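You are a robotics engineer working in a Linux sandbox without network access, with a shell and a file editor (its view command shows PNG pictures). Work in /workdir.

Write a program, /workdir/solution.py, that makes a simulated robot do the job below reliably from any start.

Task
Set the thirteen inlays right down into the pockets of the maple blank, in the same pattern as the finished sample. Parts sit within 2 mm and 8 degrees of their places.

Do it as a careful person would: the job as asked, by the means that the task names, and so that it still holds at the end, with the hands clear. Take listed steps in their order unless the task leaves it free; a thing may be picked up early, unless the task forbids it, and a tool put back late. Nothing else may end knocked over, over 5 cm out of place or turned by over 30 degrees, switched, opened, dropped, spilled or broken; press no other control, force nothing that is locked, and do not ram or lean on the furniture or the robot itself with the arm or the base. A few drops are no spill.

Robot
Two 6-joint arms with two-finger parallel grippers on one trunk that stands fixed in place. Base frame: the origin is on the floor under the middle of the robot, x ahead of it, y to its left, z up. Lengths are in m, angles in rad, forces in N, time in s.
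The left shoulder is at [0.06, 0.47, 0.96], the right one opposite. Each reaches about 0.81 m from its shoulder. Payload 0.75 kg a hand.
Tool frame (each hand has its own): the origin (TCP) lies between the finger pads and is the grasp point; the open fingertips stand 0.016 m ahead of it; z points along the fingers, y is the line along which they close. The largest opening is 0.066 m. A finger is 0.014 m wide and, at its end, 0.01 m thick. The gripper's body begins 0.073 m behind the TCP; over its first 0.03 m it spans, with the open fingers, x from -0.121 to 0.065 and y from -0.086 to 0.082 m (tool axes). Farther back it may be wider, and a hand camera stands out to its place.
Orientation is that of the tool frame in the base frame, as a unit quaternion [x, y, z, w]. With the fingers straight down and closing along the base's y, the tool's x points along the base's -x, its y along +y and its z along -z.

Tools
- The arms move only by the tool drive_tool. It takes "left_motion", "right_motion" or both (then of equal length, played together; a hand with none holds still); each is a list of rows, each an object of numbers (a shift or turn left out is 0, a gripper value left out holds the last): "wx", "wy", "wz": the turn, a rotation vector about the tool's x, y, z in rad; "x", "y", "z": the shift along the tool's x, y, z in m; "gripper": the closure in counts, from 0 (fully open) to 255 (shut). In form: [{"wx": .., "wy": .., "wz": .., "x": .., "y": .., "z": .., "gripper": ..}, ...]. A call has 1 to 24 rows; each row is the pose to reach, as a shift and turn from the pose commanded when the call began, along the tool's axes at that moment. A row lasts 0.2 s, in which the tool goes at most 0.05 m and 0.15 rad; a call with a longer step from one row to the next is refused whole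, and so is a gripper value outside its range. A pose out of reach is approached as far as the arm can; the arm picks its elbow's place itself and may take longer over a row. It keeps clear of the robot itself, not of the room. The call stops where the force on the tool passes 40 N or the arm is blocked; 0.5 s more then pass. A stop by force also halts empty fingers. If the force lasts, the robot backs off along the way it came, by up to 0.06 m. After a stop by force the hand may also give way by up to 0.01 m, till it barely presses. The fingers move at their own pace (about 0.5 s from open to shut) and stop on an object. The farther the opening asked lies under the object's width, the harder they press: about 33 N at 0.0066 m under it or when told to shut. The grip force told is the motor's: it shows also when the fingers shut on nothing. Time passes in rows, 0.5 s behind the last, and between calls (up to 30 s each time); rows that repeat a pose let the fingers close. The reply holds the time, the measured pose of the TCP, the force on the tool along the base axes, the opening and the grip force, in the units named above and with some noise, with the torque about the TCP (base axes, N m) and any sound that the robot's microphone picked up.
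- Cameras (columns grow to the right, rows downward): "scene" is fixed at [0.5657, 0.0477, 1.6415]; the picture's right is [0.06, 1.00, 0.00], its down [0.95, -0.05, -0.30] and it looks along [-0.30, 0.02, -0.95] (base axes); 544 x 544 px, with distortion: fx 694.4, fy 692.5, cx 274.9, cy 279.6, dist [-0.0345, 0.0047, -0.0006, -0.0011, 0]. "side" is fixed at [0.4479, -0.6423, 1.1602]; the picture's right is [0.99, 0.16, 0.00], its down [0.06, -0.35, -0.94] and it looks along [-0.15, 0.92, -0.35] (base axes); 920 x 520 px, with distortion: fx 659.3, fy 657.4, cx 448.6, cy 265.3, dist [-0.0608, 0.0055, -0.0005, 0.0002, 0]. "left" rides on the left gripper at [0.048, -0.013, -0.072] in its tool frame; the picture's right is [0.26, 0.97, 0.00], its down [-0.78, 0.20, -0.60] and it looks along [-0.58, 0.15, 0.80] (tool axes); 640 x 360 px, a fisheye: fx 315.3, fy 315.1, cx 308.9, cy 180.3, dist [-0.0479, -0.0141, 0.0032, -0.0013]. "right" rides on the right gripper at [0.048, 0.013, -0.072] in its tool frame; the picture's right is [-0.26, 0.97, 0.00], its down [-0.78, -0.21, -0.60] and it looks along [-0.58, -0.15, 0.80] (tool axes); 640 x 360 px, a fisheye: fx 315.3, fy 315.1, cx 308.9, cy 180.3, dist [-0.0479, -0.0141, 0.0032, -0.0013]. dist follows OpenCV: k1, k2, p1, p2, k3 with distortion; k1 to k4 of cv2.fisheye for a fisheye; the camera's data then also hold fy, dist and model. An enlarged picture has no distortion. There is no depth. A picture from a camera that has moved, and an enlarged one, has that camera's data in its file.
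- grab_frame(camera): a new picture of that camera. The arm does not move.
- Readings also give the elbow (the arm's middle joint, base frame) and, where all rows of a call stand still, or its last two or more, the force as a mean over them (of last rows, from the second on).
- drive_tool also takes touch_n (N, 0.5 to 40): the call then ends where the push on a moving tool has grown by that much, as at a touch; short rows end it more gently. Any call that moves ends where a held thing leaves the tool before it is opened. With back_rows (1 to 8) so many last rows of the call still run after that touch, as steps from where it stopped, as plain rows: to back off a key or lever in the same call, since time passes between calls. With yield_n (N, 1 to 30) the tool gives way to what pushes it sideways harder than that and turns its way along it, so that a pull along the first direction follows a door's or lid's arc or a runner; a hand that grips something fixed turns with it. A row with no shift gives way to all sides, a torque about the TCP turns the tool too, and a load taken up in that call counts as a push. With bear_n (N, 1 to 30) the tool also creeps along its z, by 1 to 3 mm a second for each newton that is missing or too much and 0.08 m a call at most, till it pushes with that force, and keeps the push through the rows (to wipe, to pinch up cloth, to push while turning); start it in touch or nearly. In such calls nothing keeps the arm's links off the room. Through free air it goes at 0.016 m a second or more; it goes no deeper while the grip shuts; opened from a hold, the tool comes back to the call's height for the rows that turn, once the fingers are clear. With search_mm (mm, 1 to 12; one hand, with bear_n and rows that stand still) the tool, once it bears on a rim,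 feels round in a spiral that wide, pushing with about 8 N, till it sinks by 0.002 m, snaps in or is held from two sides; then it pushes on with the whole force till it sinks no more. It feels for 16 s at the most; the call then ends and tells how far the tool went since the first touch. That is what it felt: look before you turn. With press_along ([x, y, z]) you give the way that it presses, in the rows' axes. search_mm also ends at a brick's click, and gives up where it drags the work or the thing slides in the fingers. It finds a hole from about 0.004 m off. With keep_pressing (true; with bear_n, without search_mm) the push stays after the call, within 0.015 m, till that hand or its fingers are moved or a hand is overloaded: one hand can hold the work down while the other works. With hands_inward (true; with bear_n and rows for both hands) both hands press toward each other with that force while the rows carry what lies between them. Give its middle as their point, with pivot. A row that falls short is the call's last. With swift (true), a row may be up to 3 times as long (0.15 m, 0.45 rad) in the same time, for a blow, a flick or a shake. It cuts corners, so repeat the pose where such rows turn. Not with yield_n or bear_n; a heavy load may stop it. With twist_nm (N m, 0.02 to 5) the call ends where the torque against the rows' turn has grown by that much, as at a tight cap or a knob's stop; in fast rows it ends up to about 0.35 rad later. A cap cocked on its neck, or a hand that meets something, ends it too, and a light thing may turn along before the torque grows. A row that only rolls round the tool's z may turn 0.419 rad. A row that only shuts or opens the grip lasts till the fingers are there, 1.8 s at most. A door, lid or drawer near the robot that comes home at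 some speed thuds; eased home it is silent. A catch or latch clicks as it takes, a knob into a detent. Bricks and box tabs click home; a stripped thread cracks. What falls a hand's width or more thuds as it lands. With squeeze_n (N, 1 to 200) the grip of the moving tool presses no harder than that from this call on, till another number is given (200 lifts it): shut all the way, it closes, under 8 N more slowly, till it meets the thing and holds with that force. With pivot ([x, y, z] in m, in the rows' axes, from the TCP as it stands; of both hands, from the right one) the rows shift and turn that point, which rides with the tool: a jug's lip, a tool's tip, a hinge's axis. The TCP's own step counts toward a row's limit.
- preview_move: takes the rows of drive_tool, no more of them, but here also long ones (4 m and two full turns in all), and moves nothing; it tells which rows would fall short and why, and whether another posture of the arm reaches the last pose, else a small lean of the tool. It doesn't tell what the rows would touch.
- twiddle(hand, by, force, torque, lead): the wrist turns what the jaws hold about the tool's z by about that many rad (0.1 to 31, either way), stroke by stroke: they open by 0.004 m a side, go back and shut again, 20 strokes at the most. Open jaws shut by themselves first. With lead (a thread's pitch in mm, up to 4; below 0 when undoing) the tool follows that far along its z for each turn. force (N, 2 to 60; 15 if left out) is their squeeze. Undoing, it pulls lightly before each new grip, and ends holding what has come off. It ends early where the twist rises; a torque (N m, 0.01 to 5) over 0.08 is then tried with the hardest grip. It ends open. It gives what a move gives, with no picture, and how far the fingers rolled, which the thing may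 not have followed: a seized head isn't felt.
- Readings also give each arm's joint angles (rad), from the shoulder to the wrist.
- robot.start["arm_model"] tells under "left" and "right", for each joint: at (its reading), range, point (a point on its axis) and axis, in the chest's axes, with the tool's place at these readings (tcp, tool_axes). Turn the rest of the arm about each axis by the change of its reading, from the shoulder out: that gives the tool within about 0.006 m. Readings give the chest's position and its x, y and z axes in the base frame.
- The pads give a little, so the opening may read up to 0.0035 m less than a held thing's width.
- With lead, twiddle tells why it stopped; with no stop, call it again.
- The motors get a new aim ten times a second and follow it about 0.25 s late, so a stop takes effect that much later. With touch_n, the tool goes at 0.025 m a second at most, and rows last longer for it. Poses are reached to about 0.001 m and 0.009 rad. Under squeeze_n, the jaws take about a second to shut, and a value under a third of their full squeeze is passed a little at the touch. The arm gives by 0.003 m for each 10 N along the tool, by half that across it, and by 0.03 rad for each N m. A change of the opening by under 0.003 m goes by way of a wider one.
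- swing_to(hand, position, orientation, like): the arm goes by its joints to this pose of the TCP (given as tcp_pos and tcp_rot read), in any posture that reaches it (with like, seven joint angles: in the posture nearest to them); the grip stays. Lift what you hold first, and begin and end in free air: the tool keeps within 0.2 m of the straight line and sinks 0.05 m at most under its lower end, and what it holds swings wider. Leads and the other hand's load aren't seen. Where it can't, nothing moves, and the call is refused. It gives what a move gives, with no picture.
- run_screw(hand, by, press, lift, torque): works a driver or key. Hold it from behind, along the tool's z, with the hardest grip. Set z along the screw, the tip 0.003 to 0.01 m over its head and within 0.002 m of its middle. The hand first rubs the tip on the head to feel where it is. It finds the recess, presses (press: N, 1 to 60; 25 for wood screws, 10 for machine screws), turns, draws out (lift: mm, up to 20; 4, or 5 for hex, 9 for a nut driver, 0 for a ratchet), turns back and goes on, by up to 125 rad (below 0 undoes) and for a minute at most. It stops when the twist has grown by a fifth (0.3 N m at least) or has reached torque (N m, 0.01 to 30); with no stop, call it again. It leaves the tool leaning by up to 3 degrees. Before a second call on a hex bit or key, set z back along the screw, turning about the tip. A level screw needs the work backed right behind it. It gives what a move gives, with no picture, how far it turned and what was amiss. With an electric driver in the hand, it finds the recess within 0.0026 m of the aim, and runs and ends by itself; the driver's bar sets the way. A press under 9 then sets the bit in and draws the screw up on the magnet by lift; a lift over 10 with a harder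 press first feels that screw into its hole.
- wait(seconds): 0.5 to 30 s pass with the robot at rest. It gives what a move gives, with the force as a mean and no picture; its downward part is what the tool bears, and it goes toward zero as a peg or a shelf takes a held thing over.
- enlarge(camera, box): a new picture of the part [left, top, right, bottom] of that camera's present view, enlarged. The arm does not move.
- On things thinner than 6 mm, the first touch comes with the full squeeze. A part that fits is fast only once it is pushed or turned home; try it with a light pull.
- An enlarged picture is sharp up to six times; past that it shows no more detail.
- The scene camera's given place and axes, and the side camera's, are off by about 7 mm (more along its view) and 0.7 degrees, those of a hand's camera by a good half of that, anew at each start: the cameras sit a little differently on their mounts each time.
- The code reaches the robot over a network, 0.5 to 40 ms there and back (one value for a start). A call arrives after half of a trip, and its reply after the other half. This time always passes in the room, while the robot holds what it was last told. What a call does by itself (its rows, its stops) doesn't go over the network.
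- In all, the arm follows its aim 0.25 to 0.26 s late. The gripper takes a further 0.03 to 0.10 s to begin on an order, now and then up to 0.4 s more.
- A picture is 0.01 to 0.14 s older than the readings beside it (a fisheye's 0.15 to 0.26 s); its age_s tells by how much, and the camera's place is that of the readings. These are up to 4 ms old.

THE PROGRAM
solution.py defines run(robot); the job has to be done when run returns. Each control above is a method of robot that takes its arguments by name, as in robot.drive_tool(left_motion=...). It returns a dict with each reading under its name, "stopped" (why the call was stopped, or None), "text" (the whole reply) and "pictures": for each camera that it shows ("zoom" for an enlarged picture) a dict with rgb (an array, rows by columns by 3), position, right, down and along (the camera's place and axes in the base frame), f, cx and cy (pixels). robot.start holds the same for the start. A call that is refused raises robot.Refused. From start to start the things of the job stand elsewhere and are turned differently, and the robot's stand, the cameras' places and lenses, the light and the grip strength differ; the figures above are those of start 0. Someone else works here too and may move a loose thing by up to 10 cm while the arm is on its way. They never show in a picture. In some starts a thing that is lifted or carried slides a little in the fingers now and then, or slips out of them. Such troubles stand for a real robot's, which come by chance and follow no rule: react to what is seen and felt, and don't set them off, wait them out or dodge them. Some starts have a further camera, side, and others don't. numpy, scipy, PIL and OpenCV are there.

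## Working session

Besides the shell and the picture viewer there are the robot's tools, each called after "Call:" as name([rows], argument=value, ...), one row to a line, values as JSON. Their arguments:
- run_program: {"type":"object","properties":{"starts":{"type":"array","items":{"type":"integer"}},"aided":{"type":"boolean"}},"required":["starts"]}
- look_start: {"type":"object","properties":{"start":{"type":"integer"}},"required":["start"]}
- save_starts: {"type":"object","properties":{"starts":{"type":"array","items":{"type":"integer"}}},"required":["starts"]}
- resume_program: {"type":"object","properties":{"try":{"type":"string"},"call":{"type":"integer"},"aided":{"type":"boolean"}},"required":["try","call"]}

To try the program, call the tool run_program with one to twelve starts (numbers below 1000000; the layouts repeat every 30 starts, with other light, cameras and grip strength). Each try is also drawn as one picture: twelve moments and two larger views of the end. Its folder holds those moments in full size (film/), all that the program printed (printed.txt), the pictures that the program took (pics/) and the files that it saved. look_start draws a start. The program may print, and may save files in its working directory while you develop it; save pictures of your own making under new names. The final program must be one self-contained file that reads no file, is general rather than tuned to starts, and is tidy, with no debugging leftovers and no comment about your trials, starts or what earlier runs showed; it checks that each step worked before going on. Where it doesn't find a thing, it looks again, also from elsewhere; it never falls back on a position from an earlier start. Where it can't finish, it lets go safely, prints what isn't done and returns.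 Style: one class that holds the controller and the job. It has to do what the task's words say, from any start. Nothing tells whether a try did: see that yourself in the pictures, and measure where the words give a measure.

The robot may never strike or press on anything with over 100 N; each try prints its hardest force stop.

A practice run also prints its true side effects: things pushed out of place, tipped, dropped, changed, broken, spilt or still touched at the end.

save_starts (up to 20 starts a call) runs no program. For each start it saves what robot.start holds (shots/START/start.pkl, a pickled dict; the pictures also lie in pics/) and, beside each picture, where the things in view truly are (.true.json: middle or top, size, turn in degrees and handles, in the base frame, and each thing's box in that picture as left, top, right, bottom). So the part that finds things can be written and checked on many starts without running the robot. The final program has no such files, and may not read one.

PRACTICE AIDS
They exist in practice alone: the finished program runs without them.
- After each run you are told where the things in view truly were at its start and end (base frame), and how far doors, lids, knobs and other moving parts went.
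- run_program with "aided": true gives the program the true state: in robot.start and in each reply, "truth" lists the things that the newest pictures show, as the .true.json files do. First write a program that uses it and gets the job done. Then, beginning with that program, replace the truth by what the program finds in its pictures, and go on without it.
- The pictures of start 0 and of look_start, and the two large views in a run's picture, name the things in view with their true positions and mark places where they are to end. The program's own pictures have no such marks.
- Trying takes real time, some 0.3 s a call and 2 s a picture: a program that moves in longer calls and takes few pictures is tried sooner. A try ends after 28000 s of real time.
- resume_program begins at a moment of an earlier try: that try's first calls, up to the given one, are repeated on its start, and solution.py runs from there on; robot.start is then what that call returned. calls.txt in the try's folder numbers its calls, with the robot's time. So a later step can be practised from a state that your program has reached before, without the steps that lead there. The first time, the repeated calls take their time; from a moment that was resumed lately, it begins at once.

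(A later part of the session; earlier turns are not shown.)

View /workdir/runs/036_start392/film.png

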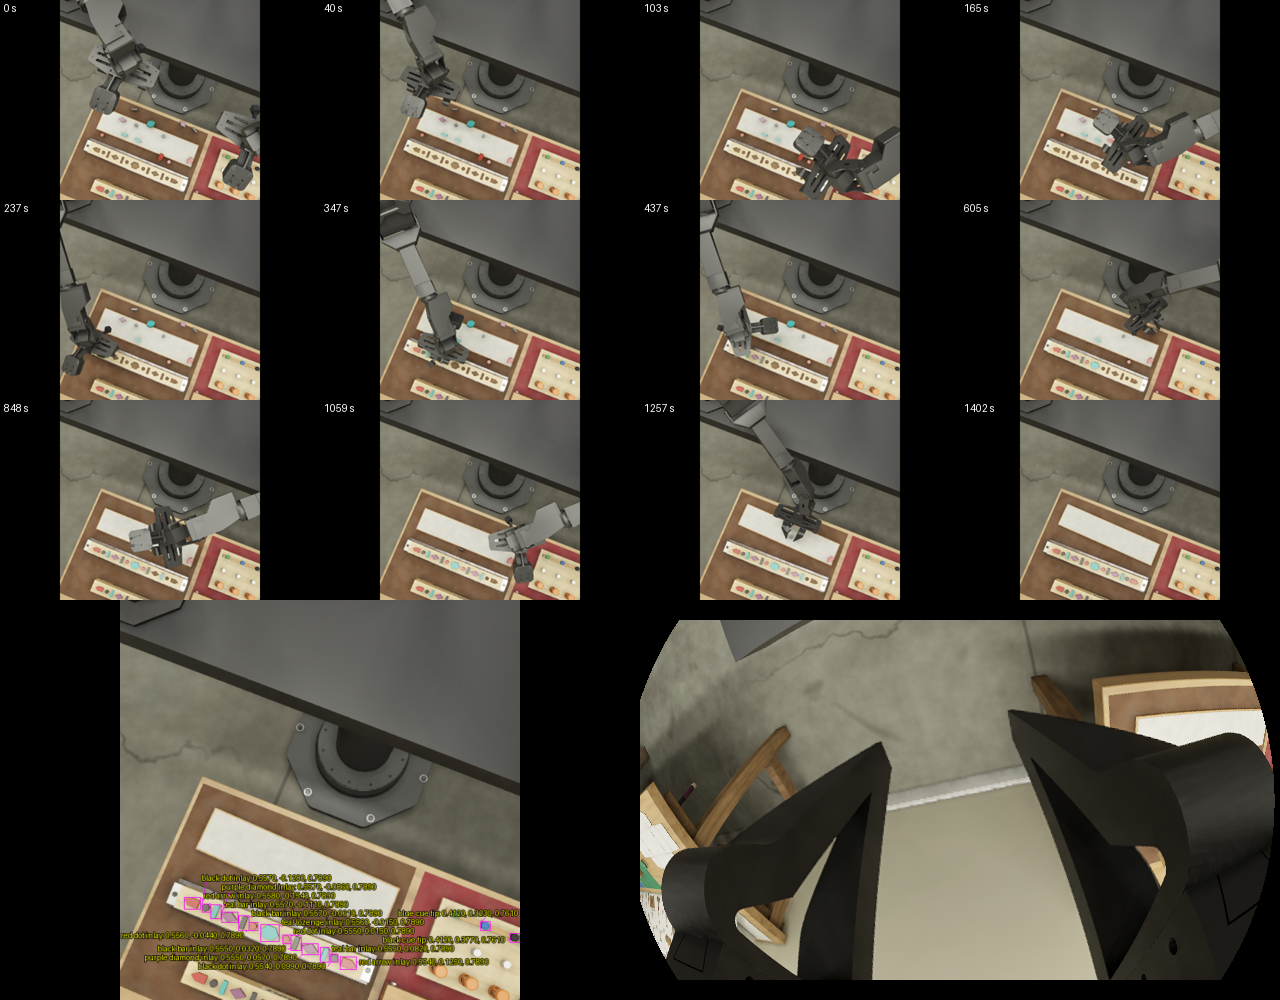

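```bash
cd /workdir && cmp solution.py final_036.py && echo same && wc -l solution.py && python3 -m py_compile solution.py && echo compiles && grep -nE "open\(|imwrite|imread|pickle|truth|np\.save|np\.load|TODO|debug" solution.py; grep -nE "^class |^def |^import |^from " solution.py; ls -d runs/036_* ; for d in runs/036_*; do echo "== $d"; tail -n 25 $d/printed.txt; done
```

```text
same
2235 solution.py
compiles
7:import itertools
8:from types import SimpleNamespace as Record
10:import cv2
11:import numpy as np
12:from scipy import ndimage
13:from scipy.spatial.transform import Rotation
24:def unit(v):
29:def pairings(first, second):
34:def pose(rotation=np.eye(3), place=(0, 0, 0)):
40:def shift(*place):
44:def turn(vector):
48:def about(axis, angle):
52:def inverse(a):
56:def carry(a, points):
60:def twist(a):
65:def untwist(six):
69:def gap(a, b):
74:def moved(a, six):
79:def scatter(shift_sd, turn_sd):
84:def spread(shift_sd, turn_sd):
91:def ring(radius, count=36):
96:def side_normals(outline):
101:def grown(outline, by):
108:def beads(a, b, step):
113:def frustum(low, high, radius=0.0, step=0.7 * MM):
132:def prism(outline, bottom, top, radius=0.0, step=0.7 * MM):
138:def rectangle(half_x, half_y):
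142:def clearance(solid, at, points):
147:def hidden(points, eye, bodies, margin=0.0):
161:def visible_edges(solid, eye):
177:def some(edges, keep):
181:def placed(edges, at):
186:def joined(parts):
190:def flat_edges(outline, brighter, blur, step=0.7 * MM):
240:def lowest(shape, poses):
250:def developed(rgb, f, centre, at):
263:def camera_pose(shot):
267:def as_picture(shot):
271:def stitched(shots):
286:def coarser(picture, f):
292:def project(picture, seen):
297:def pixels(picture, points):
301:def on_plane(picture, pixel, height):
307:def inside(picture, pixel, border=3):
311:def sample(image, pixel):
317:def pixel_steps(picture, seen, directions):
321:def edge_normals(picture, edges):
329:def edge_strength(picture, pixel, normals, brighter):
339:def fit_pose(picture, guess, edges_for, prior, reaches, centre=None):
391:def slide(picture, guesses, edges_for, reach, grain=0.4 * MM):
412:def plan_view(picture, image, frame, half, step):
421:def blank_template(step):
434:def contrast(picture, size):
441:def match_row(picture, image, frame, search, turns, step=2 * MM, template=blank_template(2 * MM)):
452:def block(picture, bodies):
473:def colour_cast(pictures, blank, maple):
483:def paint(picture, colour, dark=0.85):
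496:def blobs(picture, colour, grain):
517:def upper_corners(solid, turns):
524:def attitudes(shape):
543:def propped(shape, turns, downhill):
551:def guesses_for(picture, outline, place, shape, downhill):
576:def in_frame(matrix, rotation):
582:def fit_inlay(picture, shape, guess, prior, tint, reach=0.0, bottom=-np.inf):
605:def along_view(picture, at):
611:def refit_inlay(picture, inlay, guess, variance, reach, bottom=-np.inf):
622:def silhouette(picture, inlay):
626:def overlap(one, other):
630:def oddness(shape, at, resting, downhill):
636:def find_inlays(picture, kinds, ground):
683:def chain(side, joints):
693:def hand_at(side, joints):
697:def joints_for(side, hands):
712:def strain(joints):
720:def joints_to(side, joints, place):
736:def outward(side, at):
741:def between(a, b, share):
745:def leaning(place, heading, lean):
750:def taper(sign, *ends):
766:def fingers(hand, opening):
770:def finger_edges(opening):
795:def on_both_fingers(points, opening):
800:def hand_points(opening):
804:def height_maps(things):
815:def intrusion(maps, hands, points):
822:def crowding(maps, hands, width, opening):
829:def box(outline, at, top):
848:def grasps_for(shape):
881:def laid(shape, at, floor):
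886:def foot(at):
891:def slant(hands):
896:def tipped(shape, poses, axes, angle):
904:def backed_off(hand, distance):
909:def unlike(shape, a, b):
915:def apart(one, other):
919:def clashing(one, other):
925:def on_blank(inlay):
929:def kind_of(inlay):
933:def name(inlay):
937:def alike(one, other):
943:def hooks_for(shape):
958:def in_pocket(shape, tilt, aside=np.zeros(3), height=0.0):
963:def on_rim(shape):
970:def way_in(shape, hook, last_tilt, aim, rows=np.arange(23)):
1001:class Mishap(Exception):
1005:class InlaySetter:
2234:def run(robot):
runs/036_start383
runs/036_start384
runs/036_start385
runs/036_start386
runs/036_start387
runs/036_start388
runs/036_start389
runs/036_start390
runs/036_start391
runs/036_start392
runs/036_start393
runs/036_start394
== runs/036_start383
All thirteen inlays are set.
== runs/036_start384
All thirteen inlays are set.
== runs/036_start385
All thirteen inlays are set.
== runs/036_start386
All thirteen inlays are set.
== runs/036_start387
All thirteen inlays are set.
== runs/036_start388
All thirteen inlays are set.
== runs/036_start389
All thirteen inlays are set.
== runs/036_start390
All thirteen inlays are set.
== runs/036_start391
Looking again: the black dot is not seen in the fingers.
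All thirteen inlays are set.
== runs/036_start392
Looking again: the left arm stopped: stopped in row 5 (left hand): the held thing left the tool; the commanded pose is now the measured one.
Looking again: the purple diamond does not sit in its pocket.
Looking again: the left arm stopped: stopped in row 16 (left hand): the held thing left the tool; the commanded pose is now the measured one.
Looking again: the black dot is not under the hand.
Looking again: the fingers did not close on the black dot as they should.
All thirteen inlays are set.
== runs/036_start393
All thirteen inlays are set.
== runs/036_start394
Looking again: the red dot is not where it was seen.
All thirteen inlays are set.
```

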